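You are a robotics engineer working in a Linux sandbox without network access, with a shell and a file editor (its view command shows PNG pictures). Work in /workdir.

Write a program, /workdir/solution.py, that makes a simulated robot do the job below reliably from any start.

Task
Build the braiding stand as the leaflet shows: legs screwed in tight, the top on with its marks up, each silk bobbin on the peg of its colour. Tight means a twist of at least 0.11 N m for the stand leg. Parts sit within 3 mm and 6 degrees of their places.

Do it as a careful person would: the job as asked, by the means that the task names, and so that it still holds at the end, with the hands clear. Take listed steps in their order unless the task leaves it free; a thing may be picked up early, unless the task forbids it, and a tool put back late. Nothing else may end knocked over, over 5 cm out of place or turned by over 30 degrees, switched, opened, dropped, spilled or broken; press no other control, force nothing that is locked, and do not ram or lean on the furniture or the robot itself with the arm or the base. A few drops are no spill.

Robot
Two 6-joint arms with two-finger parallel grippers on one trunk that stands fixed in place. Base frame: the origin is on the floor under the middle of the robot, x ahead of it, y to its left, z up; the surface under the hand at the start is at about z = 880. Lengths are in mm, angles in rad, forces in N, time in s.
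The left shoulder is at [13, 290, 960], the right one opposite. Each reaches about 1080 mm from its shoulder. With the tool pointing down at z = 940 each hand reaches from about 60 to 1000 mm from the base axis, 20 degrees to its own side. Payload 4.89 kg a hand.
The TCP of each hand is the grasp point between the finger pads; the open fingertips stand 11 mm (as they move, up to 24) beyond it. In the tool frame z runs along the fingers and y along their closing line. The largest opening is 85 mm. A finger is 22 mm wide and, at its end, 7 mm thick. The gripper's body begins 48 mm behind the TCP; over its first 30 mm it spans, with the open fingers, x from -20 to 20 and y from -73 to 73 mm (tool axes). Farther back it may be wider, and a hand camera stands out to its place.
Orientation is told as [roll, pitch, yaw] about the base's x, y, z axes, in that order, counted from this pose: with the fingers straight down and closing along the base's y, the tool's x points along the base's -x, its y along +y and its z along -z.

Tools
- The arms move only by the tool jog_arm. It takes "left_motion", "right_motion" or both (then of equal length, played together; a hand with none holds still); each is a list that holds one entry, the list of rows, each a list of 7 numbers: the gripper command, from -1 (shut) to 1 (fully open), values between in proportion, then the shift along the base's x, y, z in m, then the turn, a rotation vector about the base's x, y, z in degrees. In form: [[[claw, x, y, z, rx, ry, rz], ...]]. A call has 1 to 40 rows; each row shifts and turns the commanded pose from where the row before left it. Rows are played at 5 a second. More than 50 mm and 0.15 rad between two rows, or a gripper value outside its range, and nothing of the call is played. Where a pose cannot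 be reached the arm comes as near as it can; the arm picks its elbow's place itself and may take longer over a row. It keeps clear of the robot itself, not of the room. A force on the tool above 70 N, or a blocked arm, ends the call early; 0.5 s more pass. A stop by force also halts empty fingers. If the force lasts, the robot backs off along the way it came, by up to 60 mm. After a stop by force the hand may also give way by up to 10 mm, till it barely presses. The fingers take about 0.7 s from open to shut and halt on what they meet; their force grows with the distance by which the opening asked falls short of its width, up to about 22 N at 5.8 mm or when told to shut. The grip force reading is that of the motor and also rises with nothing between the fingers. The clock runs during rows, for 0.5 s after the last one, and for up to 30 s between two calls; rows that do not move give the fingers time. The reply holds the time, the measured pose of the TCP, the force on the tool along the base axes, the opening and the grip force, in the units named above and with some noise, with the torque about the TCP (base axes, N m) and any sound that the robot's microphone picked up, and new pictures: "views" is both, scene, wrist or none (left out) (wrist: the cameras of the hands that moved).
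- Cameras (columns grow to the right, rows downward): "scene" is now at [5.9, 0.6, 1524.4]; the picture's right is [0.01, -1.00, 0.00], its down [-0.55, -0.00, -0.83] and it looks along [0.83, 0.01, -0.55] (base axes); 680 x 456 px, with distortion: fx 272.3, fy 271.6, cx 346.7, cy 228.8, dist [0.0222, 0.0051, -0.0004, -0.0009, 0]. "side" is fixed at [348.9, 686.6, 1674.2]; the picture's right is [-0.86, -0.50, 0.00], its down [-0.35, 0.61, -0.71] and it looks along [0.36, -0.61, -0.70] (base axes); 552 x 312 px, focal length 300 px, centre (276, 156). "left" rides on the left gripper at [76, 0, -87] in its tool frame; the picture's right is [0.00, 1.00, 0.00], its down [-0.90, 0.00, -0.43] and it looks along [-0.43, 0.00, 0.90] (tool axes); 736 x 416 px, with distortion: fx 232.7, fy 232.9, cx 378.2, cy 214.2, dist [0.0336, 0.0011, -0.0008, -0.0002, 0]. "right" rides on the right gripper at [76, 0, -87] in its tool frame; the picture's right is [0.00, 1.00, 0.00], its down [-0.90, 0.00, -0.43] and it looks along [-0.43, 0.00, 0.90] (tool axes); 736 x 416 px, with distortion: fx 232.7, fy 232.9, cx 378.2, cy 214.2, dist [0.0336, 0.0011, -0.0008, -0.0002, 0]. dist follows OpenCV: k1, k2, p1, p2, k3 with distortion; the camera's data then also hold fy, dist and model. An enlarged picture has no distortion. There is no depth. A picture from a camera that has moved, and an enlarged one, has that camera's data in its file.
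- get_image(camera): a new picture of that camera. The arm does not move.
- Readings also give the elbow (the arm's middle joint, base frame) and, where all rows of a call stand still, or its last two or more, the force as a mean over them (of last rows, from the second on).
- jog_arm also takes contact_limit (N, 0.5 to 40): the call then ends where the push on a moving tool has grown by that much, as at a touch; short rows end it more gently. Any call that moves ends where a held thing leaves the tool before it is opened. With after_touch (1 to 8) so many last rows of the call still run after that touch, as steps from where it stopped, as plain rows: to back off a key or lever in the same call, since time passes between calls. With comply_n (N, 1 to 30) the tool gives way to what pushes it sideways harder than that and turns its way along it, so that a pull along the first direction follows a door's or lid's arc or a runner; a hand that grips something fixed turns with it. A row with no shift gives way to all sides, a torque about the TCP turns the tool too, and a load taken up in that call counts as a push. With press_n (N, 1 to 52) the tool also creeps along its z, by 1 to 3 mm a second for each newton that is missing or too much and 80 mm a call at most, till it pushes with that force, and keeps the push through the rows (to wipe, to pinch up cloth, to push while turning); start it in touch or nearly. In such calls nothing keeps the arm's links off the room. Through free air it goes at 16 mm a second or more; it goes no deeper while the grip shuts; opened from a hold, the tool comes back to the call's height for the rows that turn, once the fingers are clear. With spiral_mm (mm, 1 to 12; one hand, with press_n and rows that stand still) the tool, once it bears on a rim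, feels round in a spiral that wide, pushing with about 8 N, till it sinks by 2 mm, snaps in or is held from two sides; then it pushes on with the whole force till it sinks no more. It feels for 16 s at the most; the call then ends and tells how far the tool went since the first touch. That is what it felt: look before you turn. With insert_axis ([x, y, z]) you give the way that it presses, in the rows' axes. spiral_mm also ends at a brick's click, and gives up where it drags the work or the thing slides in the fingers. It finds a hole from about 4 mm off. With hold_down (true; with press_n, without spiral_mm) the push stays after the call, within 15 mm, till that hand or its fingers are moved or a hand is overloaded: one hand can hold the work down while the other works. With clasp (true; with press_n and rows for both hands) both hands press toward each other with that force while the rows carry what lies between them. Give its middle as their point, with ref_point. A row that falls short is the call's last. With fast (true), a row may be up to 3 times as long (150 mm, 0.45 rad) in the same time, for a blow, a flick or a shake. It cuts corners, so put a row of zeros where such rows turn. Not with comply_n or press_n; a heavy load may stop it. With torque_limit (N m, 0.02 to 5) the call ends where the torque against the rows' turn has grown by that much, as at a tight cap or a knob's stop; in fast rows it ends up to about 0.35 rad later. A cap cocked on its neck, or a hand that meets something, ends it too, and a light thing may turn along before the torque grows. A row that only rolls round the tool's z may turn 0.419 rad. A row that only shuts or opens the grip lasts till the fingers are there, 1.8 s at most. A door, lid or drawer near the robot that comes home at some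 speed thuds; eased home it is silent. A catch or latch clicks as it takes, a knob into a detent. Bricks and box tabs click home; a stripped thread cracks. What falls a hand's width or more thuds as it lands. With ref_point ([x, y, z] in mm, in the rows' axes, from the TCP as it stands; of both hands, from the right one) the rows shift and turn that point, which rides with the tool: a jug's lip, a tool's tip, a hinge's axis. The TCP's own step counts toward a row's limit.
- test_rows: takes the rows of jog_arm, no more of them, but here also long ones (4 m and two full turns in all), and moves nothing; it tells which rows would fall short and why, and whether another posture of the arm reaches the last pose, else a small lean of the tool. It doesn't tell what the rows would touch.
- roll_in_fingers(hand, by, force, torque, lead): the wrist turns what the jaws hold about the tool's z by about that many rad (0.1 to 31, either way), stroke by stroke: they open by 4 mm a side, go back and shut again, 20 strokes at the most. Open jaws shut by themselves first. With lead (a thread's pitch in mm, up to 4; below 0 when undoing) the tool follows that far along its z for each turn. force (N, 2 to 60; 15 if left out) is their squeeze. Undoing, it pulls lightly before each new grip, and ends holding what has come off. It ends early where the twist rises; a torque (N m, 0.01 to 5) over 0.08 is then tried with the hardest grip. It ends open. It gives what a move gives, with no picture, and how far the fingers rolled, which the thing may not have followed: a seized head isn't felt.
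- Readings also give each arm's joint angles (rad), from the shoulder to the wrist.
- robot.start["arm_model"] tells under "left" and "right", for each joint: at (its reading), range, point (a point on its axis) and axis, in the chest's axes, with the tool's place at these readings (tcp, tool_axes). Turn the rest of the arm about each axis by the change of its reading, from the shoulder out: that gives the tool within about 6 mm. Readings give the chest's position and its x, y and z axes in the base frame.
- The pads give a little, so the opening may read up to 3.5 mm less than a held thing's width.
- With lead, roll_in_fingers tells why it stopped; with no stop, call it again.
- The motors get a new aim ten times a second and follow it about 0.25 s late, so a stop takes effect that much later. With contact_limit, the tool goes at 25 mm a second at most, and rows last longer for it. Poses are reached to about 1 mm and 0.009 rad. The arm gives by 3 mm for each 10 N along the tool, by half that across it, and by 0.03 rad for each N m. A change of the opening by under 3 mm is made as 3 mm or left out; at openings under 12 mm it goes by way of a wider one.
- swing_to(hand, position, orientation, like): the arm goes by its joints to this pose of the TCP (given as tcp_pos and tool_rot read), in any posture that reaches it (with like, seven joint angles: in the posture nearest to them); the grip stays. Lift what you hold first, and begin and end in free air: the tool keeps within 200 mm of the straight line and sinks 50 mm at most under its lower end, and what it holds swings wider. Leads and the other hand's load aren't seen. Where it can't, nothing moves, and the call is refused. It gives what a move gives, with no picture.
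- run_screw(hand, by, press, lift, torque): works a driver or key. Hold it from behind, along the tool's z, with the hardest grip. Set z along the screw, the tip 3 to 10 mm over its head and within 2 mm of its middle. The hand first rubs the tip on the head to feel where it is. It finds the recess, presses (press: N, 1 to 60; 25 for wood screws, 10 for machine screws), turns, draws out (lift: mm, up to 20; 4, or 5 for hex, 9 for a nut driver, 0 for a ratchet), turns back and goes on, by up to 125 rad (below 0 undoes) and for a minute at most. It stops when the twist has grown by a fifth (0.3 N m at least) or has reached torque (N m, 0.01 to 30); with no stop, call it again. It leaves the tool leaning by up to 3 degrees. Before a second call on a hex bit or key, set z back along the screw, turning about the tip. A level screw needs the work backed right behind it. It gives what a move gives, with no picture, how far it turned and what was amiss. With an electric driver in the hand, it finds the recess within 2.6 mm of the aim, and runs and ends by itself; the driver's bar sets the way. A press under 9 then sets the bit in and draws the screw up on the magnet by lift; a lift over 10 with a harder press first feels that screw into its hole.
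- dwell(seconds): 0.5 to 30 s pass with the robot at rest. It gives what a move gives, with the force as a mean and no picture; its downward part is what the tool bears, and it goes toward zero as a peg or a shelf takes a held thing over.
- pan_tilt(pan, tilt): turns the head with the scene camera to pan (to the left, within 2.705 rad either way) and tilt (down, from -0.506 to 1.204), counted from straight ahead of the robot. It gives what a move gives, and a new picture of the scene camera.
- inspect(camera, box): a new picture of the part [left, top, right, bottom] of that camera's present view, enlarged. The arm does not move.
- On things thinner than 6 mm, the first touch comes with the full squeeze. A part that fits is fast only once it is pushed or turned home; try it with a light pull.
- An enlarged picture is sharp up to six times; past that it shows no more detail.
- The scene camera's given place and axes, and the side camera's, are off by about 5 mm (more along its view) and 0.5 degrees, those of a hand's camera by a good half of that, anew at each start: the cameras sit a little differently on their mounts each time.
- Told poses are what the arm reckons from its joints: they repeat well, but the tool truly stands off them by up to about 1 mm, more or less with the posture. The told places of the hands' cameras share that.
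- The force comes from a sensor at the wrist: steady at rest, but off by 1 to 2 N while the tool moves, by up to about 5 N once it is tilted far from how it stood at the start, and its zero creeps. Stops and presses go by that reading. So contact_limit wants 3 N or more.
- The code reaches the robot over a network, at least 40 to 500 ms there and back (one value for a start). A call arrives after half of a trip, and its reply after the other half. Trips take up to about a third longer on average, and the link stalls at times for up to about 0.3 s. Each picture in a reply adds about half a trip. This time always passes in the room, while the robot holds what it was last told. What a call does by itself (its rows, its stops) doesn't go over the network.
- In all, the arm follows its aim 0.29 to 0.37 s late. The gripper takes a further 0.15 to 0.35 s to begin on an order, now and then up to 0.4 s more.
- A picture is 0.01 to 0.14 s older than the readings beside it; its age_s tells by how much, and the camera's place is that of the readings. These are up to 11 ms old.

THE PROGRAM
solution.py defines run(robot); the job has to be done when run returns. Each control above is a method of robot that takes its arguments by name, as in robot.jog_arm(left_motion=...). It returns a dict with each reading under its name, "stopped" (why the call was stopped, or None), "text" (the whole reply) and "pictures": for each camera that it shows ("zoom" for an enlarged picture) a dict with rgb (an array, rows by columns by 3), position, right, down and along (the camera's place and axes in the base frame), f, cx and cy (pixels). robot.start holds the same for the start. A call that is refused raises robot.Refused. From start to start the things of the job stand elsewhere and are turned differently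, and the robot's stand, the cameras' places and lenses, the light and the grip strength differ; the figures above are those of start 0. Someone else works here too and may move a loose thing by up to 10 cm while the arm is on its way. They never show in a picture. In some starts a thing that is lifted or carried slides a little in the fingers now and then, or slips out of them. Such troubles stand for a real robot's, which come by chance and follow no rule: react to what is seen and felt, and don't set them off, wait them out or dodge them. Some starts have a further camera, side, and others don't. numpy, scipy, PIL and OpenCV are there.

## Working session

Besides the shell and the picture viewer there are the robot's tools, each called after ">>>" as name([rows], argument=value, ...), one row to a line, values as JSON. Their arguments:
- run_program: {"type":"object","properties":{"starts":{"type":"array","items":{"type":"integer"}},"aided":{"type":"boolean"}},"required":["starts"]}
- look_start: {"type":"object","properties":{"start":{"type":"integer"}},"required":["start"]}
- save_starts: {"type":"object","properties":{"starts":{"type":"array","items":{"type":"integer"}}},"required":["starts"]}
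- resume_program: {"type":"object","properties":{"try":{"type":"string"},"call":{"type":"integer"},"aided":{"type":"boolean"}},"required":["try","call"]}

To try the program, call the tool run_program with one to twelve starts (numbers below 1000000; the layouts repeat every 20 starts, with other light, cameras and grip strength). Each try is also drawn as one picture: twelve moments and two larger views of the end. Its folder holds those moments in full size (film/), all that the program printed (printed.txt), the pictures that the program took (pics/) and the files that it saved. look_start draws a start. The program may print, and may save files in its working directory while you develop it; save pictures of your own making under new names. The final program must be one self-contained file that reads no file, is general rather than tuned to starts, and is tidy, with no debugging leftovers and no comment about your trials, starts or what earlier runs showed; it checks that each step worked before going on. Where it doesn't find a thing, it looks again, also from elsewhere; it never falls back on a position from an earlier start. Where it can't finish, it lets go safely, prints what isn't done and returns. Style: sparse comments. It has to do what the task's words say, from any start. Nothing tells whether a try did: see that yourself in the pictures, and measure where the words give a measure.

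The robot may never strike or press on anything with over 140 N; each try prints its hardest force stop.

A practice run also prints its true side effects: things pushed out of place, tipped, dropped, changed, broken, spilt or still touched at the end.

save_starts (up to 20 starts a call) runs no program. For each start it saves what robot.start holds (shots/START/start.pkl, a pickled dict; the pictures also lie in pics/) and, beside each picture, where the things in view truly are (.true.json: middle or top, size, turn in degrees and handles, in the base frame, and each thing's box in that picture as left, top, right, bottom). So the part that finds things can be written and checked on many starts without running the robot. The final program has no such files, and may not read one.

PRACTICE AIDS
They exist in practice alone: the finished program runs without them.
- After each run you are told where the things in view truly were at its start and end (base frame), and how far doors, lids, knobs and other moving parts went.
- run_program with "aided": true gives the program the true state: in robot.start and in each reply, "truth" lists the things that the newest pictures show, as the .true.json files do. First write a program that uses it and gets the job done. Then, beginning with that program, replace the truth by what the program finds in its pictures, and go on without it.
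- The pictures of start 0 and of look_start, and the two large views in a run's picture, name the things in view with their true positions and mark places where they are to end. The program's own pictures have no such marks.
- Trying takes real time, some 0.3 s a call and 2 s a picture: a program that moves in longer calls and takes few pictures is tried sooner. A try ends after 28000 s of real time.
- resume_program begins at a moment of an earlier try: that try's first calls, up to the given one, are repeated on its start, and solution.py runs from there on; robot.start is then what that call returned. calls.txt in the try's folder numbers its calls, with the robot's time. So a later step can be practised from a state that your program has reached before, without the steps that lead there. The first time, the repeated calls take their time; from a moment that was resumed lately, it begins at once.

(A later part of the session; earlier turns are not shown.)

>>> run_program(starts=[112,113,114,115,116,117,118,119,120,121,122,123], aided=true)

```text
start 112: the program ran to its end; ended at 761 s after 314 calls; force stops 0; side effects: none; picture: runs/013_start112/film.png
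truly, at the start (base frame, mm): round stand top middle [614.0, 338.0, 901.0], turned -63.0 degrees; silk bobbin middle [729.0, -118.0, 912.0], turned 100.0 degrees; silk bobbin middle [582.0, -173.0, 912.0], turned 111.0 degrees; silk bobbin middle [578.0, -260.0, 912.0], turned 58.0 degrees; silk bobbin middle [726.0, -11.0, 912.0], turned -65.0 degrees; stand leg middle [720.0, -175.0, 988.0], turned -90.0 degrees; stand leg middle [720.0, -235.0, 988.0], turned -90.0 degrees; stand leg middle [720.0, -295.0, 988.0], turned -90.0 degrees; stand leg middle [720.0, -355.0, 988.0], turned -90.0 degrees; braiding stand base middle [552.0, 15.0, 917.0], turned -90.0 degrees; braiding stand board middle [620.0, 15.0, 895.0], turned -90.0 degrees
truly, at the end (base frame, mm): round stand top middle [552.0, 15.0, 1075.0], turned -90.0 degrees; silk bobbin middle [517.0, 118.0, 936.0], turned 130.0 degrees; silk bobbin middle [588.0, 117.0, 936.0], turned -39.0 degrees; silk bobbin middle [587.0, -86.0, 936.0], turned 73.0 degrees; silk bobbin middle [516.0, -86.0, 936.0], turned 139.0 degrees; stand leg middle [589.0, 52.0, 994.0], turned -9.0 degrees; stand leg middle [515.0, 53.0, 994.0], turned -10.0 degrees; stand leg middle [589.0, -22.0, 994.0], turned -6.0 degrees; stand leg middle [515.0, -21.0, 994.0], turned -142.0 degrees; button packet middle [310.0, -620.0, 883.0], turned -90.0 degrees; rubber stamp middle [420.0, 660.0, 919.0], turned -90.0 degrees; repair ticket middle [320.0, 660.0, 881.0], turned -90.0 degrees; gummed tape dispenser lever middle [455.0, 822.0, 1066.0], turned to -0.0 degrees (shut 0.0, open 65.0); bag sealer arm middle [410.0, -834.0, 1020.0], turned to 20.0 degrees (shut 20.0, open 0.0); ink pad middle [600.0, 660.0, 888.0], turned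 -90.0 degrees; bag sealer plug middle [693.0, -620.0, 965.0], turned -90.0 degrees
truly, parts that move: bag sealer arm turns from 20 (shut) to 0 (open) degrees: 20 at the start, 20 to 20 on the way, 20 at the end; gummed tape dispenser lever turns from 0 (shut) to 65 (open) degrees: -0 at the start, -0 to -0 on the way, -0 at the end; packing table top center drawer slides from 0 (shut) to 288 (open) mm: 0 at the start, 0 to 0 on the way, 0 at the end
Trouble: the leg slipped out of the fingers
Trouble: the top slipped out of the fingers
Trouble: the green bobbin slipped out of the fingers
The stand is built.
clock 760.2 calls 317 real 3869

start 113: the program ran to its end; ended at 704 s after 320 calls; force stops 0; side effects: none; picture: runs/013_start113/film.png
truly, at the start (base frame, mm): round stand top middle [636.0, 328.0, 901.0], turned -175.0 degrees; silk bobbin middle [598.0, -234.0, 912.0], turned 160.0 degrees; silk bobbin middle [615.0, -103.0, 912.0], turned -170.0 degrees; silk bobbin middle [739.0, 2.0, 912.0], turned -76.0 degrees; silk bobbin middle [681.0, 148.0, 912.0], turned 83.0 degrees; stand leg middle [720.0, -125.0, 988.0], turned -90.0 degrees; stand leg middle [720.0, -185.0, 988.0], turned -90.0 degrees; stand leg middle [720.0, -245.0, 988.0], turned -90.0 degrees; stand leg middle [720.0, -305.0, 988.0], turned -90.0 degrees; braiding stand base middle [552.0, 65.0, 917.0], turned -90.0 degrees; braiding stand board middle [620.0, 65.0, 895.0], turned -90.0 degrees
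truly, at the end (base frame, mm): round stand top middle [552.0, 66.0, 1075.0], turned 180.0 degrees; silk bobbin middle [517.0, 168.0, 936.0], turned 115.0 degrees; silk bobbin middle [588.0, 168.0, 936.0], turned 92.0 degrees; silk bobbin middle [587.0, -36.0, 936.0], turned -47.0 degrees; silk bobbin middle [515.0, -36.0, 936.0], turned 157.0 degrees; stand leg middle [589.0, 103.0, 994.0], turned -9.0 degrees; stand leg middle [515.0, 103.0, 994.0], turned 2.0 degrees; stand leg middle [588.0, 29.0, 994.0], turned -13.0 degrees; stand leg middle [514.0, 29.0, 994.0], turned -54.0 degrees; button packet middle [310.0, -570.0, 883.0], turned -90.0 degrees; bag sealer arm middle [410.0, -784.0, 1020.0], turned to 20.0 degrees (shut 20.0, open 0.0); rubber stamp middle [420.0, 710.0, 919.0], turned -90.0 degrees; repair ticket middle [320.0, 710.0, 881.0], turned -90.0 degrees; bag sealer middle [372.0, -810.0, 927.0], turned -90.0 degrees; bag sealer cord middle [556.0, -704.0, 887.0]; bag sealer plug middle [693.0, -570.0, 965.0], turned -90.0 degrees
truly, parts that move: bag sealer arm turns from 20 (shut) to 0 (open) degrees: 20 at the start, 20 to 20 on the way, 20 at the end; packing table top center drawer slides from 0 (shut) to 288 (open) mm: 0 at the start, 0 to 0 on the way, 0 at the end; button press lever turns from -55 (shut) to -5 (open) degrees: -55 at the start, -55 to -55 on the way, -55 at the end; card embosser roller yoke slides from 0 (shut) to 4 (open) mm: 0 at the start, 0 to 0 on the way, 0 at the end; card embosser lower roller turns from 0 (shut) to 360 (open) degrees: 0 at the start, 0 to 0 on the way, 0 at the end
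Trouble: the top slipped out of the fingers
Trouble: the blue bobbin slipped out of the fingers
Trouble: the blue bobbin slipped out of the fingers
Trouble: something is in the way of the fingers at the blue bobbin
Trouble: something is in the way of the fingers at the blue bobbin
Trouble: something is in the way of the fingers at the blue bobbin
Trouble: something is in the way of the fingers at the blue bobbin
The stand is built.
clock 704.1 calls 323 real 3686

start 114: the program ran to its end; ended at 907 s after 379 calls; force stops 0; side effects: none; picture: runs/013_start114/film.png
truly, at the start (base frame, mm): round stand top middle [580.0, 303.0, 901.0], turned -165.0 degrees; silk bobbin middle [662.0, -128.0, 912.0], turned 121.0 degrees; silk bobbin middle [746.0, -7.0, 912.0], turned -88.0 degrees; silk bobbin middle [698.0, 64.0, 912.0], turned 91.0 degrees; silk bobbin middle [720.0, 175.0, 912.0], turned -90.0 degrees; stand leg middle [720.0, -125.0, 988.0], turned -90.0 degrees; stand leg middle [720.0, -185.0, 988.0], turned -90.0 degrees; stand leg middle [720.0, -245.0, 988.0], turned -90.0 degrees; stand leg middle [720.0, -305.0, 988.0], turned -90.0 degrees; braiding stand base middle [552.0, 65.0, 917.0], turned -90.0 degrees; braiding stand board middle [620.0, 65.0, 895.0], turned -90.0 degrees; paste dauber middle [800.0, 320.0, 909.0], turned 90.0 degrees; paste pot middle [810.0, 400.0, 894.0], turned -90.0 degrees
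truly, at the end (base frame, mm): round stand top middle [552.0, 65.0, 1075.0], turned 180.0 degrees; silk bobbin middle [517.0, 167.0, 936.0], turned 77.0 degrees; silk bobbin middle [588.0, 167.0, 936.0], turned -87.0 degrees; silk bobbin middle [588.0, -37.0, 936.0], turned 91.0 degrees; silk bobbin middle [516.0, -37.0, 936.0], turned 122.0 degrees; stand leg middle [589.0, 102.0, 994.0], turned 112.0 degrees; stand leg middle [515.0, 102.0, 994.0], turned -45.0 degrees; stand leg middle [589.0, 28.0, 994.0], turned 9.0 degrees; stand leg middle [515.0, 28.0, 994.0], turned -53.0 degrees; button packet middle [310.0, -570.0, 883.0], turned -90.0 degrees; bag sealer arm middle [410.0, -784.0, 1020.0], turned to 20.0 degrees (shut 20.0, open 0.0); rubber stamp middle [420.0, 710.0, 919.0], turned -90.0 degrees; repair ticket middle [320.0, 710.0, 881.0], turned -90.0 degrees; gummed tape dispenser lever middle [455.0, 872.0, 1066.0], turned to -0.0 degrees (shut 0.0, open 65.0); bag sealer middle [373.0, -810.0, 927.0], turned -90.0 degrees; bag sealer cord middle [557.0, -704.0, 887.0]
truly, parts that move: gummed tape dispenser lever turns from 0 (shut) to 65 (open) degrees: -0 at the start, -0 to -0 on the way, -0 at the end; packing table top center drawer slides from 0 (shut) to 288 (open) mm: 0 at the start, 0 to 0 on the way, 0 at the end; card embosser roller yoke slides from 0 (shut) to 4 (open) mm: 0 at the start, 0 to 0 on the way, 0 at the end; card embosser roller turns from 0 (shut) to 360 (open) degrees: 0 at the start, 0 to 0 on the way, 0 at the end; card embosser lower roller turns from 0 (shut) to 360 (open) degrees: 0 at the start, 0 to 0 on the way, 0 at the end; bag sealer arm turns from 20 (shut) to 0 (open) degrees: 20 at the start, 20 to 20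 on the way, 20 at the end
Trouble: the leg slipped out of the fingers
Trouble: the top slipped out of the fingers
Trouble: the green bobbin slipped out of the fingers
Trouble: the green bobbin slipped out of the fingers
Trouble: the green bobbin slipped out of the fingers
The stand is built.
clock 906.1 calls 383 real 4575

start 115: the program ran to its end; ended at 756 s after 324 calls; force stops 0; side effects: none; picture: runs/013_start115/film.png
truly, at the start (base frame, mm): round stand top middle [607.0, 336.0, 901.0], turned 121.0 degrees; silk bobbin middle [643.0, -256.0, 912.0], turned 149.0 degrees; silk bobbin middle [721.0, -46.0, 912.0], turned -17.0 degrees; silk bobbin middle [661.0, -96.0, 912.0], turned 142.0 degrees; silk bobbin middle [681.0, 109.0, 912.0], turned 178.0 degrees; stand leg middle [720.0, -175.0, 988.0], turned -90.0 degrees; stand leg middle [720.0, -235.0, 988.0], turned -90.0 degrees; stand leg middle [720.0, -295.0, 988.0], turned -90.0 degrees; stand leg middle [720.0, -355.0, 988.0], turned -90.0 degrees; bag sealer arm middle [410.0, -834.0, 1020.0], turned to 20.0 degrees (shut 20.0, open 0.0); button packet middle [310.0, -620.0, 883.0], turned -90.0 degrees; bag sealer middle [372.0, -860.0, 927.0], turned -90.0 degrees; bag sealer cord middle [556.0, -754.0, 887.0]; bag sealer plug middle [693.0, -620.0, 965.0], turned -90.0 degrees; braiding stand base middle [552.0, 15.0, 917.0], turned -90.0 degrees; bag sealer timer dial middle [380.0, -980.0, 912.0], turned to 0.0 degrees (shut 0.0, open 210.0)
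truly, at the end (base frame, mm): round stand top middle [551.0, 15.0, 1075.0], turned 90.0 degrees; silk bobbin middle [516.0, 118.0, 936.0], turned -27.0 degrees; silk bobbin middle [588.0, 117.0, 936.0], turned -123.0 degrees; silk bobbin middle [587.0, -87.0, 936.0], turned -173.0 degrees; silk bobbin middle [515.0, -86.0, 936.0], turned 31.0 degrees; stand leg middle [588.0, 52.0, 994.0], turned -21.0 degrees; stand leg middle [514.0, 53.0, 994.0], turned -9.0 degrees; stand leg middle [588.0, -22.0, 994.0], turned -7.0 degrees; stand leg middle [514.0, -21.0, 994.0], turned -40.0 degrees; button packet middle [310.0, -620.0, 883.0], turned -90.0 degrees; rubber stamp middle [420.0, 660.0, 919.0], turned -90.0 degrees; repair ticket middle [320.0, 660.0, 881.0], turned -90.0 degrees; gummed tape dispenser lever middle [455.0, 822.0, 1066.0], turned to -0.0 degrees (shut 0.0, open 65.0); bag sealer arm middle [410.0, -834.0, 1020.0], turned to 20.0 degrees (shut 20.0, open 0.0); ink pad middle [600.0, 660.0, 888.0], turned -90.0 degrees; bag sealer plug middle [693.0, -620.0, 965.0], turned -90.0 degrees
truly, parts that move: bag sealer arm turns from 20 (shut) to 0 (open) degrees: 20 at the start, 20 to 20 on the way, 20 at the end; bag sealer timer dial turns from 0 (shut) to 210 (open) degrees: 0 at the start, 0 to 0 on the way, 0 at the end; gummed tape dispenser lever turns from 0 (shut) to 65 (open) degrees: -0 at the start, -0 to -0 on the way, -0 at the end; packing table top center drawer slides from 0 (shut) to 288 (open) mm: 0 at the start, 0 to 0 on the way, 0 at the end
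Trouble: the top slipped out of the fingers
Trouble: the red bobbin slipped out of the fingers
Trouble: the left hand fell short: None
Trouble: the left hand fell short: None
Trouble: the left hand fell short: None
Trouble: something is in the way of the fingers at the red bobbin
Trouble: something is in the way of the fingers at the red bobbin
Trouble: something is in the way of the fingers at the red bobbin
Trouble: the green bobbin slipped out of the fingers
The stand is built.
clock 755.0 calls 327 real 3861

start 116: the program ran to its end; ended at 716 s after 423 calls; force stops 0; side effects: none; picture: runs/013_start116/film.png
truly, at the start (base frame, mm): round stand top middle [708.0, 396.0, 901.0], turned -111.0 degrees; silk bobbin middle [667.0, -210.0, 912.0], turned -98.0 degrees; silk bobbin middle [612.0, -123.0, 912.0], turned 128.0 degrees; silk bobbin middle [794.0, 77.0, 912.0], turned 149.0 degrees; silk bobbin middle [849.0, 167.0, 897.0], turned -89.0 degrees; stand leg middle [770.0, -125.0, 988.0], turned -90.0 degrees; stand leg middle [770.0, -185.0, 988.0], turned -90.0 degrees; stand leg middle [770.0, -245.0, 988.0], turned -90.0 degrees; stand leg middle [770.0, -305.0, 988.0], turned -90.0 degrees; braiding stand base middle [602.0, 65.0, 917.0], turned -90.0 degrees; braiding stand board middle [670.0, 65.0, 895.0], turned -90.0 degrees
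truly, at the end (base frame, mm): round stand top middle [708.0, 396.0, 901.0], turned -111.0 degrees; silk bobbin middle [667.0, -210.0, 912.0], turned -98.0 degrees; silk bobbin middle [612.0, -123.0, 912.0], turned 127.0 degrees; silk bobbin middle [791.0, 24.0, 912.0], turned 143.0 degrees; silk bobbin middle [849.0, 167.0, 897.0], turned -89.0 degrees; stand leg middle [552.0, 101.0, 928.0], turned 106.0 degrees; stand leg middle [639.0, 102.0, 994.0], turned -56.0 degrees; stand leg middle [566.0, 28.0, 999.0], turned -59.0 degrees; stand leg middle [770.0, -305.0, 988.0], turned -90.0 degrees; button packet middle [360.0, -570.0, 883.0], turned -90.0 degrees; bag sealer arm middle [460.0, -784.0, 1020.0], turned to 20.0 degrees (shut 20.0, open 0.0); repair ticket middle [370.0, 710.0, 881.0], turned -90.0 degrees; rubber stamp middle [470.0, 710.0, 919.0], turned -90.0 degrees; gummed tape dispenser lever middle [505.0, 872.0, 1066.0], turned to -0.0 degrees (shut 0.0, open 65.0); bag sealer middle [422.0, -810.0, 927.0], turned -90.0 degrees
truly, parts that move: gummed tape dispenser lever turns from 0 (shut) to 65 (open) degrees: -0 at the start, -0 to -0 on the way, -0 at the end; bag sealer arm turns from 20 (shut) to 0 (open) degrees: 20 at the start, 20 to 20 on the way, 20 at the end; packing table top center drawer slides from 0 (shut) to 288 (open) mm: 0 at the start, 0 to 0 on the way, 0 at the end; card embosser roller yoke slides from 0 (shut) to 4 (open) mm: 0 at the start, 0 to 0 on the way, 0 at the end; card embosser roller turns from 0 (shut) to 360 (open) degrees: 0 at the start, 0 to 0 on the way, 0 at the end
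Trouble: the leg slipped out of the fingers
Trouble: the left hand fell short: None
Trouble: the left hand fell short: None
Trouble: the leg slipped out of the fingers
Trouble: the leg does not go into its place
Trouble: the leg does not go into its place
Trouble: the leg does not go into its place
Trouble: the leg does not go into its place
Trouble: the leg does not go into its place
Trouble: the leg does not go into its place
Trouble: the leg does not go into its place
Not in place: leg, leg, leg, top, red bobbin, blue bobbin, yellow bobbin, green bobbin
clock 715.6 calls 425 real 3680

start 117: the program ran to its end; ended at 825 s after 401 calls; force stops 0; side effects: dauber is still touched; picture: runs/013_start117/film.png
truly, at the start (base frame, mm): round stand top middle [639.0, 496.0, 901.0], turned -69.0 degrees; silk bobbin middle [661.0, 30.0, 912.0], turned -46.0 degrees; silk bobbin middle [663.0, -42.0, 912.0], turned 77.0 degrees; silk bobbin middle [757.0, 330.0, 912.0], turned 80.0 degrees; silk bobbin middle [691.0, 125.0, 912.0], turned -54.0 degrees; stand leg middle [720.0, -25.0, 988.0], turned -90.0 degrees; stand leg middle [720.0, -85.0, 988.0], turned -90.0 degrees; stand leg middle [720.0, -145.0, 988.0], turned -90.0 degrees; stand leg middle [720.0, -205.0, 988.0], turned -90.0 degrees; bag sealer arm middle [410.0, -684.0, 1020.0], turned to 20.0 degrees (shut 20.0, open 0.0); bag sealer middle [372.0, -710.0, 927.0], turned -90.0 degrees; braiding stand base middle [552.0, 165.0, 917.0], turned -90.0 degrees; button packet middle [310.0, -470.0, 883.0], turned -90.0 degrees; bag sealer cord middle [556.0, -604.0, 887.0]; braiding stand board middle [620.0, 165.0, 895.0], turned -90.0 degrees; bag sealer timer dial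 middle [380.0, -830.0, 912.0], turned to 0.0 degrees (shut 0.0, open 210.0)
truly, at the end (base frame, mm): round stand top middle [553.0, 164.0, 1075.0], turned -90.0 degrees; silk bobbin middle [517.0, 266.0, 936.0], turned 17.0 degrees; silk bobbin middle [588.0, 266.0, 936.0], turned 106.0 degrees; silk bobbin middle [799.0, 385.0, 897.0], turned -95.0 degrees; silk bobbin middle [517.0, 62.0, 936.0], turned 95.0 degrees; stand leg middle [590.0, 201.0, 994.0], turned -67.0 degrees; stand leg middle [516.0, 201.0, 994.0], turned -11.0 degrees; stand leg middle [590.0, 127.0, 994.0], turned -55.0 degrees; stand leg middle [516.0, 127.0, 994.0], turned -52.0 degrees; paste dauber middle [798.0, 426.0, 910.0], turned 91.0 degrees; paste pot middle [810.0, 500.0, 894.0], turned -90.0 degrees; pattern weight middle [920.0, 570.0, 902.0], turned 90.0 degrees; bag sealer arm middle [410.0, -684.0, 1020.0], turned to 20.0 degrees (shut 20.0, open 0.0); braiding stand board middle [620.0, 165.0, 895.0], turned -90.0 degrees; card embosser crank middle [1090.0, 388.0, 995.0], turned to 0.0 degrees (shut 0.0, open 360.0); pattern weight middle [920.0, 650.0, 902.0], turned 90.0 degrees
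truly, parts that move: bag sealer arm turns from 20 (shut) to 0 (open) degrees: 20 at the start, 20 to 20 on the way, 20 at the end; bag sealer timer dial turns from 0 (shut) to 210 (open) degrees: 0 at the start, 0 to 0 on the way, 0 at the end; packing table top center drawer slides from 0 (shut) to 288 (open) mm: 0 at the start, 0 to 0 on the way, 0 at the end; button press ram slides from 0 (shut) to 44 (open) mm: -0 at the start, -0 to -0 on the way, -0 at the end; card embosser roller yoke slides from 0 (shut) to 4 (open) mm: 0 at the start, 0 to 0 on the way, 0 at the end; card embosser roller turns from 0 (shut) to 360 (open) degrees: 0 at the start, 0 to 0 on the way, 0 at the end; card embosser lower roller turns from 0 (shut) to 360 (open) degrees: 0 at the start, 0 to 0 on the way, 0 at the end; button press lever turns from -55 (shut) to -5 (open) degrees: -55 at the start, -55 to -55 on the way, -55 at the end
Trouble: the leg slipped out of the fingers
Trouble: the leg slipped out of the fingers
Trouble: the top slipped out of the fingers
Trouble: the red bobbin slipped out of the fingers
Trouble: the red bobbin slipped out of the fingers
Trouble: the red bobbin slipped out of the fingers
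Trouble: something is in the way of the fingers at the yellow bobbin
Trouble: something is in the way of the fingers at the yellow bobbin
Trouble: something is in the way of the fingers at the yellow bobbin
Trouble: something is in the way of the fingers at the yellow bobbin
Trouble: something is in the way of the fingers at the yellow bobbin
Trouble: something is in the way of the fingers at the yellow bobbin
Trouble: something is in the way of the fingers at the yellow bobbin
Trouble: the left hand fell short: None
  ~~~~^^^^^^^^^^^^^^^
  File "solution.py", line 1685, in run
    job.build()
    ~~~~~~~~~^^
  File "solution.py", line 1676, in build
    if not (bobbin.done or self.persist(self.fit, bobbin, seats)):
                           ~~~~~~~~~~~~^^^^^^^^^^^^^^^^^^^^^^^^^
  File "solution.py", line 1657, in persist
    self.note(trouble)
    ~~~~~~~~~^^^^^^^^^
  File "solution.py", line 1750, in g
    if _S['notes'] > LIMIT: say('ABORT', *a); raise RuntimeError('too many troubles')
                                              ^^^^^^^^^^^^^^^^^^^^^^^^^^^^^^^^^^^^^^^
RuntimeError: too many troubles

clock 824.7 calls 406 real 4173

start 118: the program ran to its end; ended at 430 s after 200 calls; force stops 0; side effects: none; picture: runs/013_start118/film.png
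truly, at the start (base frame, mm): round stand top middle [726.0, 353.0, 901.0], turned 166.0 degrees; silk bobbin middle [793.0, -5.0, 912.0], turned -90.0 degrees; silk bobbin middle [717.0, -259.0, 912.0], turned -59.0 degrees; silk bobbin middle [713.0, 35.0, 912.0], turned 29.0 degrees; silk bobbin middle [739.0, -102.0, 912.0], turned 35.0 degrees; stand leg middle [770.0, -175.0, 988.0], turned -90.0 degrees; stand leg middle [770.0, -235.0, 988.0], turned -90.0 degrees; stand leg middle [770.0, -295.0, 988.0], turned -90.0 degrees; stand leg middle [770.0, -355.0, 988.0], turned -90.0 degrees; braiding stand base middle [602.0, 15.0, 917.0], turned -90.0 degrees; braiding stand board middle [670.0, 15.0, 895.0], turned -90.0 degrees; paste dauber middle [850.0, 270.0, 909.0], turned 90.0 degrees
truly, at the end (base frame, mm): round stand top middle [601.0, 15.0, 1075.0], turned 180.0 degrees; silk bobbin middle [793.0, -5.0, 912.0], turned -90.0 degrees; silk bobbin middle [717.0, -259.0, 912.0], turned -59.0 degrees; silk bobbin middle [739.0, 2.0, 909.0], turned -159.0 degrees; silk bobbin middle [739.0, -102.0, 912.0], turned 35.0 degrees; stand leg middle [638.0, 53.0, 994.0], turned -20.0 degrees; stand leg middle [564.0, 53.0, 994.0], turned -5.0 degrees; stand leg middle [638.0, -21.0, 994.0], turned -9.0 degrees; stand leg middle [564.0, -21.0, 994.0], turned -54.0 degrees; braiding stand board middle [670.0, 15.0, 895.0], turned -90.0 degrees; braiding stand base middle [601.0, 16.0, 917.0], turned -90.0 degrees; leaflet middle [930.0, -128.0, 1013.0], turned -90.0 degrees; button packet middle [360.0, -620.0, 883.0], turned -90.0 degrees; bag sealer arm middle [460.0, -834.0, 1020.0], turned to 20.0 degrees (shut 20.0, open 0.0); paste dauber middle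 [850.0, 270.0, 909.0], turned 90.0 degrees
truly, parts that move: bag sealer arm turns from 20 (shut) to 0 (open) degrees: 20 at the start, 20 to 20 on the way, 20 at the end; gummed tape dispenser lever turns from 0 (shut) to 65 (open) degrees: -0 at the start, -0 to -0 on the way, -0 at the end; packing table top center drawer slides from 0 (shut) to 288 (open) mm: 0 at the start, 0 to 0 on the way, 0 at the end
Trouble: the top slipped out of the fingers
Trouble: the yellow bobbin slipped out of the fingers
Trouble: no free way for the left hand
Trouble: no free way for the left hand
Trouble: no free way for the left hand
Trouble: no free way for the left hand
Trouble: no free way for the left hand
Trouble: no free way for the left hand
Trouble: no free way for the left hand
Trouble: no free way for the left hand
Trouble: no free way for the left hand
Trouble: no free way for the left hand
Trouble: no free way for the left hand
Trouble: no free way for the left hand
  ~~~~^^^^^^^^^^^^^^^
  File "solution.py", line 1685, in run
    job.build()
    ~~~~~~~~~^^
  File "solution.py", line 1676, in build
    if not (bobbin.done or self.persist(self.fit, bobbin, seats)):
                           ~~~~~~~~~~~~^^^^^^^^^^^^^^^^^^^^^^^^^
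  File "solution.py", line 1657, in persist
    self.note(trouble)
    ~~~~~~~~~^^^^^^^^^
  File "solution.py", line 1750, in g
    if _S['notes'] > LIMIT: say('ABORT', *a); raise RuntimeError('too many troubles')
                                              ^^^^^^^^^^^^^^^^^^^^^^^^^^^^^^^^^^^^^^^
RuntimeError: too many troubles

clock 430.4 calls 202 real 2362

start 119: the program ran to its end; ended at 635 s after 277 calls; force stops 0; side effects: none; picture: runs/013_start119/film.png
truly, at the start (base frame, mm): round stand top middle [699.0, 353.0, 901.0], turned -156.0 degrees; silk bobbin middle [858.0, 143.0, 897.0], turned -85.0 degrees; silk bobbin middle [679.0, -280.0, 912.0], turned 96.0 degrees; silk bobbin middle [617.0, -168.0, 912.0], turned 47.0 degrees; silk bobbin middle [663.0, 190.0, 912.0], turned 6.0 degrees; stand leg middle [770.0, -175.0, 988.0], turned -90.0 degrees; stand leg middle [770.0, -235.0, 988.0], turned -90.0 degrees; stand leg middle [770.0, -295.0, 988.0], turned -90.0 degrees; stand leg middle [770.0, -355.0, 988.0], turned -90.0 degrees; braiding stand base middle [602.0, 15.0, 917.0], turned -90.0 degrees; braiding stand board middle [670.0, 15.0, 895.0], turned -90.0 degrees
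truly, at the end (base frame, mm): round stand top middle [604.0, 13.0, 1075.0], turned 180.0 degrees; silk bobbin middle [569.0, 115.0, 936.0], turned 72.0 degrees; silk bobbin middle [640.0, 115.0, 936.0], turned -61.0 degrees; silk bobbin middle [639.0, -89.0, 936.0], turned -164.0 degrees; silk bobbin middle [568.0, -89.0, 936.0], turned 81.0 degrees; stand leg middle [641.0, 50.0, 994.0], turned -23.0 degrees; stand leg middle [567.0, 50.0, 994.0], turned -9.0 degrees; stand leg middle [641.0, -24.0, 994.0], turned 5.0 degrees; stand leg middle [567.0, -24.0, 994.0], turned -23.0 degrees; button packet middle [360.0, -620.0, 883.0], turned -90.0 degrees; repair ticket middle [370.0, 660.0, 881.0], turned -90.0 degrees; rubber stamp middle [470.0, 660.0, 919.0], turned -90.0 degrees; gummed tape dispenser lever middle [505.0, 822.0, 1066.0], turned to -0.0 degrees (shut 0.0, open 65.0); bag sealer arm middle [460.0, -834.0, 1020.0], turned to 20.0 degrees (shut 20.0, open 0.0)
truly, parts that move: gummed tape dispenser lever turns from 0 (shut) to 65 (open) degrees: -0 at the start, -0 to -0 on the way, -0 at the end; bag sealer arm turns from 20 (shut) to 0 (open) degrees: 20 at the start, 20 to 20 on the way, 20 at the end; packing table top center drawer slides from 0 (shut) to 288 (open) mm: 0 at the start, 0 to 0 on the way, 0 at the end; card embosser roller yoke slides from 0 (shut) to 4 (open) mm: 0 at the start, 0 to 0 on the way, 0 at the end; card embosser roller bearing slides from 0 (shut) to 5 (open) mm: -0 at the start, -0 to -0 on the way, -0 at the end; card embosser roller turns from 0 (shut) to 360 (open) degrees: 0 at the start, 0 to 0 on the way, 0 at the end; card embosser lower roller turns from 0 (shut) to 360 (open) degrees: 0 at the start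, 0 to 0 on the way, 0 at the end
Trouble: the top slipped out of the fingers
Trouble: the yellow bobbin slipped out of the fingers
Trouble: the blue bobbin slipped out of the fingers
The stand is built.
clock 634.1 calls 280 real 3101

start 120: the program ran to its end; ended at 541 s after 264 calls; force stops 0; side effects: none; picture: runs/013_start120/film.png
truly, at the start (base frame, mm): round stand top middle [704.0, 359.0, 901.0], turned -34.0 degrees; silk bobbin middle [783.0, -13.0, 912.0], turned -179.0 degrees; silk bobbin middle [640.0, -279.0, 912.0], turned -85.0 degrees; silk bobbin middle [787.0, -111.0, 912.0], turned -89.0 degrees; silk bobbin middle [745.0, 103.0, 912.0], turned -61.0 degrees; stand leg middle [770.0, -175.0, 988.0], turned -90.0 degrees; stand leg middle [770.0, -235.0, 988.0], turned -90.0 degrees; stand leg middle [770.0, -295.0, 988.0], turned -90.0 degrees; stand leg middle [770.0, -355.0, 988.0], turned -90.0 degrees; bag sealer arm middle [460.0, -834.0, 1020.0], turned to 20.0 degrees (shut 20.0, open 0.0); button packet middle [360.0, -620.0, 883.0], turned -90.0 degrees; bag sealer middle [422.0, -860.0, 927.0], turned -90.0 degrees; braiding stand base middle [602.0, 15.0, 917.0], turned -90.0 degrees; bag sealer cord middle [606.0, -754.0, 887.0]; braiding stand board middle [670.0, 15.0, 895.0], turned -90.0 degrees; bag sealer plug middle [743.0, -620.0, 965.0], turned -90.0 degrees
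truly, at the end (base frame, mm): round stand top middle [601.0, 17.0, 1075.0], turned -90.0 degrees; silk bobbin middle [566.0, 119.0, 936.0], turned 91.0 degrees; silk bobbin middle [637.0, 119.0, 936.0], turned -132.0 degrees; silk bobbin middle [638.0, -84.0, 936.0], turned -55.0 degrees; silk bobbin middle [566.0, -85.0, 936.0], turned -69.0 degrees; stand leg middle [638.0, 54.0, 994.0], turned -21.0 degrees; stand leg middle [564.0, 54.0, 994.0], turned -10.0 degrees; stand leg middle [639.0, -20.0, 994.0], turned -23.0 degrees; stand leg middle [565.0, -20.0, 994.0], turned -64.0 degrees; button packet middle [360.0, -620.0, 883.0], turned -90.0 degrees; repair ticket middle [370.0, 660.0, 881.0], turned -90.0 degrees; rubber stamp middle [470.0, 660.0, 919.0], turned -90.0 degrees; gummed tape dispenser lever middle [505.0, 822.0, 1066.0], turned to -0.0 degrees (shut 0.0, open 65.0); bag sealer arm middle [460.0, -834.0, 1020.0], turned to 20.0 degrees (shut 20.0, open 0.0)
truly, parts that move: bag sealer arm turns from 20 (shut) to 0 (open) degrees: 20 at the start, 20 to 20 on the way, 20 at the end; gummed tape dispenser lever turns from 0 (shut) to 65 (open) degrees: -0 at the start, -0 to -0 on the way, -0 at the end; packing table top center drawer slides from 0 (shut) to 288 (open) mm: 0 at the start, 0 to 0 on the way, 0 at the end; card embosser roller yoke slides from 0 (shut) to 4 (open) mm: 0 at the start, 0 to 0 on the way, 0 at the end; card embosser roller turns from 0 (shut) to 360 (open) degrees: 0 at the start, 0 to 0 on the way, 0 at the end; card embosser pressure lever turns from -40 (shut) to 10 (open) degrees: -40 at the start, -40 to -40 on the way, -40 at the end
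Trouble: the top slipped out of the fingers
Trouble: the green bobbin slipped out of the fingers
The stand is built.
clock 540.4 calls 266 real 2900

start 121: the program ran to its end; ended at 789 s after 314 calls; force stops 0; side effects: none; picture: runs/013_start121/film.png
truly, at the start (base frame, mm): round stand top middle [671.0, 342.0, 901.0], turned 89.0 degrees; silk bobbin middle [737.0, -5.0, 912.0], turned 76.0 degrees; silk bobbin middle [565.0, -138.0, 912.0], turned -125.0 degrees; silk bobbin middle [661.0, 116.0, 912.0], turned 95.0 degrees; silk bobbin middle [738.0, 125.0, 912.0], turned -21.0 degrees; stand leg middle [720.0, -125.0, 988.0], turned -90.0 degrees; stand leg middle [720.0, -185.0, 988.0], turned -90.0 degrees; stand leg middle [720.0, -245.0, 988.0], turned -90.0 degrees; stand leg middle [720.0, -305.0, 988.0], turned -90.0 degrees; braiding stand base middle [552.0, 65.0, 917.0], turned -90.0 degrees; braiding stand board middle [620.0, 65.0, 895.0], turned -90.0 degrees; paste dauber middle [800.0, 320.0, 909.0], turned 90.0 degrees; paste pot middle [810.0, 400.0, 894.0], turned -90.0 degrees; bag sealer plug middle [693.0, -570.0, 965.0], turned -90.0 degrees
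truly, at the end (base frame, mm): round stand top middle [553.0, 64.0, 1075.0], turned 0.0 degrees; silk bobbin middle [516.0, 166.0, 936.0], turned 104.0 degrees; silk bobbin middle [589.0, 166.0, 936.0], turned -95.0 degrees; silk bobbin middle [589.0, -38.0, 936.0], turned 65.0 degrees; silk bobbin middle [517.0, -37.0, 936.0], turned -132.0 degrees; stand leg middle [590.0, 102.0, 994.0], turned -8.0 degrees; stand leg middle [516.0, 102.0, 994.0], turned 38.0 degrees; stand leg middle [590.0, 28.0, 994.0], turned 144.0 degrees; stand leg middle [516.0, 28.0, 994.0], turned -65.0 degrees; button packet middle [310.0, -570.0, 883.0], turned -90.0 degrees; bag sealer arm middle [410.0, -784.0, 1020.0], turned to 20.0 degrees (shut 20.0, open 0.0); rubber stamp middle [420.0, 710.0, 919.0], turned -90.0 degrees; repair ticket middle [320.0, 710.0, 881.0], turned -90.0 degrees; gummed tape dispenser lever middle [455.0, 872.0, 1066.0], turned to -0.0 degrees (shut 0.0, open 65.0); bag sealer middle [372.0, -810.0, 927.0], turned -90.0 degrees; bag sealer cord middle [556.0, -704.0, 887.0]
truly, parts that move: gummed tape dispenser lever turns from 0 (shut) to 65 (open) degrees: -0 at the start, -0 to -0 on the way, -0 at the end; bag sealer arm turns from 20 (shut) to 0 (open) degrees: 20 at the start, 20 to 20 on the way, 20 at the end; packing table top center drawer slides from 0 (shut) to 288 (open) mm: 0 at the start, 0 to 0 on the way, 0 at the end; card embosser roller turns from 0 (shut) to 360 (open) degrees: 0 at the start, 0 to 0 on the way, 0 at the end; card embosser lower roller turns from 0 (shut) to 360 (open) degrees: 0 at the start, 0 to 0 on the way, 0 at the end
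Trouble: the leg slipped out of the fingers
Trouble: the top slipped out of the fingers
Trouble: the green bobbin slipped out of the fingers
The stand is built.
clock 787.9 calls 317 real 3991

start 122: the program ran to its end; ended at 659 s after 290 calls; force stops 0; side effects: none; picture: runs/013_start122/film.png
truly, at the start (base frame, mm): round stand top middle [701.0, 486.0, 901.0], turned 127.0 degrees; silk bobbin middle [573.0, -43.0, 912.0], turned -151.0 degrees; silk bobbin middle [699.0, -81.0, 912.0], turned -127.0 degrees; silk bobbin middle [724.0, 92.0, 912.0], turned -140.0 degrees; silk bobbin middle [849.0, 267.0, 897.0], turned 83.0 degrees; stand leg middle [770.0, -25.0, 988.0], turned -90.0 degrees; stand leg middle [770.0, -85.0, 988.0], turned -90.0 degrees; stand leg middle [770.0, -145.0, 988.0], turned -90.0 degrees; stand leg middle [770.0, -205.0, 988.0], turned -90.0 degrees; braiding stand base middle [602.0, 165.0, 917.0], turned -90.0 degrees; braiding stand board middle [670.0, 165.0, 895.0], turned -90.0 degrees; paste dauber middle [850.0, 420.0, 909.0], turned 90.0 degrees; paste pot middle [860.0, 500.0, 894.0], turned -90.0 degrees
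truly, at the end (base frame, mm): round stand top middle [601.0, 165.0, 1075.0], turned 90.0 degrees; silk bobbin middle [566.0, 267.0, 936.0], turned -149.0 degrees; silk bobbin middle [638.0, 267.0, 936.0], turned -112.0 degrees; silk bobbin middle [637.0, 63.0, 936.0], turned 92.0 degrees; silk bobbin middle [566.0, 64.0, 936.0], turned 57.0 degrees; stand leg middle [639.0, 202.0, 994.0], turned -84.0 degrees; stand leg middle [565.0, 202.0, 994.0], turned -52.0 degrees; stand leg middle [639.0, 128.0, 994.0], turned -21.0 degrees; stand leg middle [565.0, 128.0, 994.0], turned -35.0 degrees; bag sealer arm middle [460.0, -684.0, 1020.0], turned to 20.0 degrees (shut 20.0, open 0.0); button packet middle [360.0, -470.0, 883.0], turned -90.0 degrees; bag sealer middle [422.0, -710.0, 927.0], turned -90.0 degrees; bag sealer cord middle [606.0, -604.0, 887.0]; repair ticket middle [370.0, 810.0, 881.0], turned -90.0 degrees; bag sealer timer dial middle [430.0, -830.0, 912.0], turned to 0.0 degrees (shut 0.0, open 210.0); rubber stamp middle [470.0, 810.0, 919.0], turned -90.0 degrees
truly, parts that move: bag sealer arm turns from 20 (shut) to 0 (open) degrees: 20 at the start, 20 to 20 on the way, 20 at the end; packing table top center drawer slides from 0 (shut) to 288 (open) mm: 0 at the start, 0 to 0 on the way, 0 at the end; button press die tray slides from 0 (shut) to 85 (open) mm: 0 at the start, 0 to 0 on the way, 0 at the end; button press lever turns from -55 (shut) to -5 (open) degrees: -55 at the start, -55 to -55 on the way, -55 at the end; card embosser roller yoke slides from 0 (shut) to 4 (open) mm: 0 at the start, 0 to 0 on the way, 0 at the end; card embosser lower roller turns from 0 (shut) to 360 (open) degrees: 0 at the start, 0 to 0 on the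 way, 0 at the end; bag sealer timer dial turns from 0 (shut) to 210 (open) degrees: 0 at the start, 0 to 0 on the way, 0 at the end
Trouble: the top slipped out of the fingers
Trouble: the red bobbin slipped out of the fingers
Trouble: the yellow bobbin slipped out of the fingers
The stand is built.
clock 658.9 calls 293 real 3305

start 123: the program ran to its end; ended at 576 s after 281 calls; force stops 0; side effects: none; picture: runs/013_start123/film.png
truly, at the start (base frame, mm): round stand top middle [620.0, 326.0, 901.0], turned -14.0 degrees; silk bobbin middle [663.0, 88.0, 912.0], turned -23.0 degrees; silk bobbin middle [667.0, -120.0, 912.0], turned -12.0 degrees; silk bobbin middle [757.0, 197.0, 912.0], turned -77.0 degrees; silk bobbin middle [671.0, 159.0, 912.0], turned 91.0 degrees; stand leg middle [720.0, -125.0, 988.0], turned -90.0 degrees; stand leg middle [720.0, -185.0, 988.0], turned -90.0 degrees; stand leg middle [720.0, -245.0, 988.0], turned -90.0 degrees; stand leg middle [720.0, -305.0, 988.0], turned -90.0 degrees; bag sealer arm middle [410.0, -784.0, 1020.0], turned to 20.0 degrees (shut 20.0, open 0.0); button packet middle [310.0, -570.0, 883.0], turned -90.0 degrees; bag sealer middle [372.0, -810.0, 927.0], turned -90.0 degrees; bag sealer cord middle [556.0, -704.0, 887.0]; braiding stand base middle [552.0, 65.0, 917.0], turned -90.0 degrees; bag sealer plug middle [693.0, -570.0, 965.0], turned -90.0 degrees; bag sealer timer dial middle [380.0, -930.0, 912.0], turned to 0.0 degrees (shut 0.0, open 210.0)
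truly, at the end (base frame, mm): round stand top middle [620.0, 326.0, 901.0], turned -14.0 degrees; silk bobbin middle [665.0, 89.0, 912.0], turned -21.0 degrees; silk bobbin middle [667.0, -120.0, 912.0], turned -12.0 degrees; silk bobbin middle [757.0, 197.0, 912.0], turned -77.0 degrees; silk bobbin middle [671.0, 159.0, 912.0], turned 91.0 degrees; stand leg middle [558.0, 203.0, 926.0], turned -169.0 degrees; stand leg middle [720.0, -185.0, 988.0], turned -90.0 degrees; stand leg middle [720.0, -245.0, 988.0], turned -90.0 degrees; stand leg middle [720.0, -305.0, 988.0], turned -90.0 degrees; button packet middle [310.0, -570.0, 883.0], turned -90.0 degrees; bag sealer arm middle [410.0, -784.0, 1020.0], turned to 20.0 degrees (shut 20.0, open 0.0); rubber stamp middle [420.0, 710.0, 919.0], turned -90.0 degrees; repair ticket middle [320.0, 710.0, 881.0], turned -90.0 degrees; gummed tape dispenser lever middle [455.0, 872.0, 1066.0], turned to -0.0 degrees (shut 0.0, open 65.0); bag sealer middle [372.0, -810.0, 927.0], turned -90.0 degrees; bag sealer cord middle [556.0, -704.0, 887.0]
truly, parts that move: bag sealer arm turns from 20 (shut) to 0 (open) degrees: 20 at the start, 20 to 20 on the way, 20 at the end; bag sealer timer dial turns from 0 (shut) to 210 (open) degrees: 0 at the start, 0 to 0 on the way, 0 at the end; gummed tape dispenser lever turns from 0 (shut) to 65 (open) degrees: -0 at the start, -0 to -0 on the way, -0 at the end; packing table top center drawer slides from 0 (shut) to 288 (open) mm: 0 at the start, 0 to 0 on the way, 0 at the end
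Trouble: the leg slipped out of the fingers
Trouble: the leg is not seen in the fingers
Trouble: the leg does not go into its place
Trouble: the leg does not go into its place
Trouble: the leg does not go into its place
Trouble: the leg does not go into its place
Trouble: no hand can take the leg where it is
Not in place: leg, leg, leg, leg, top, red bobbin, blue bobbin, yellow bobbin, green bobbin
clock 575.9 calls 282 real 2421
```

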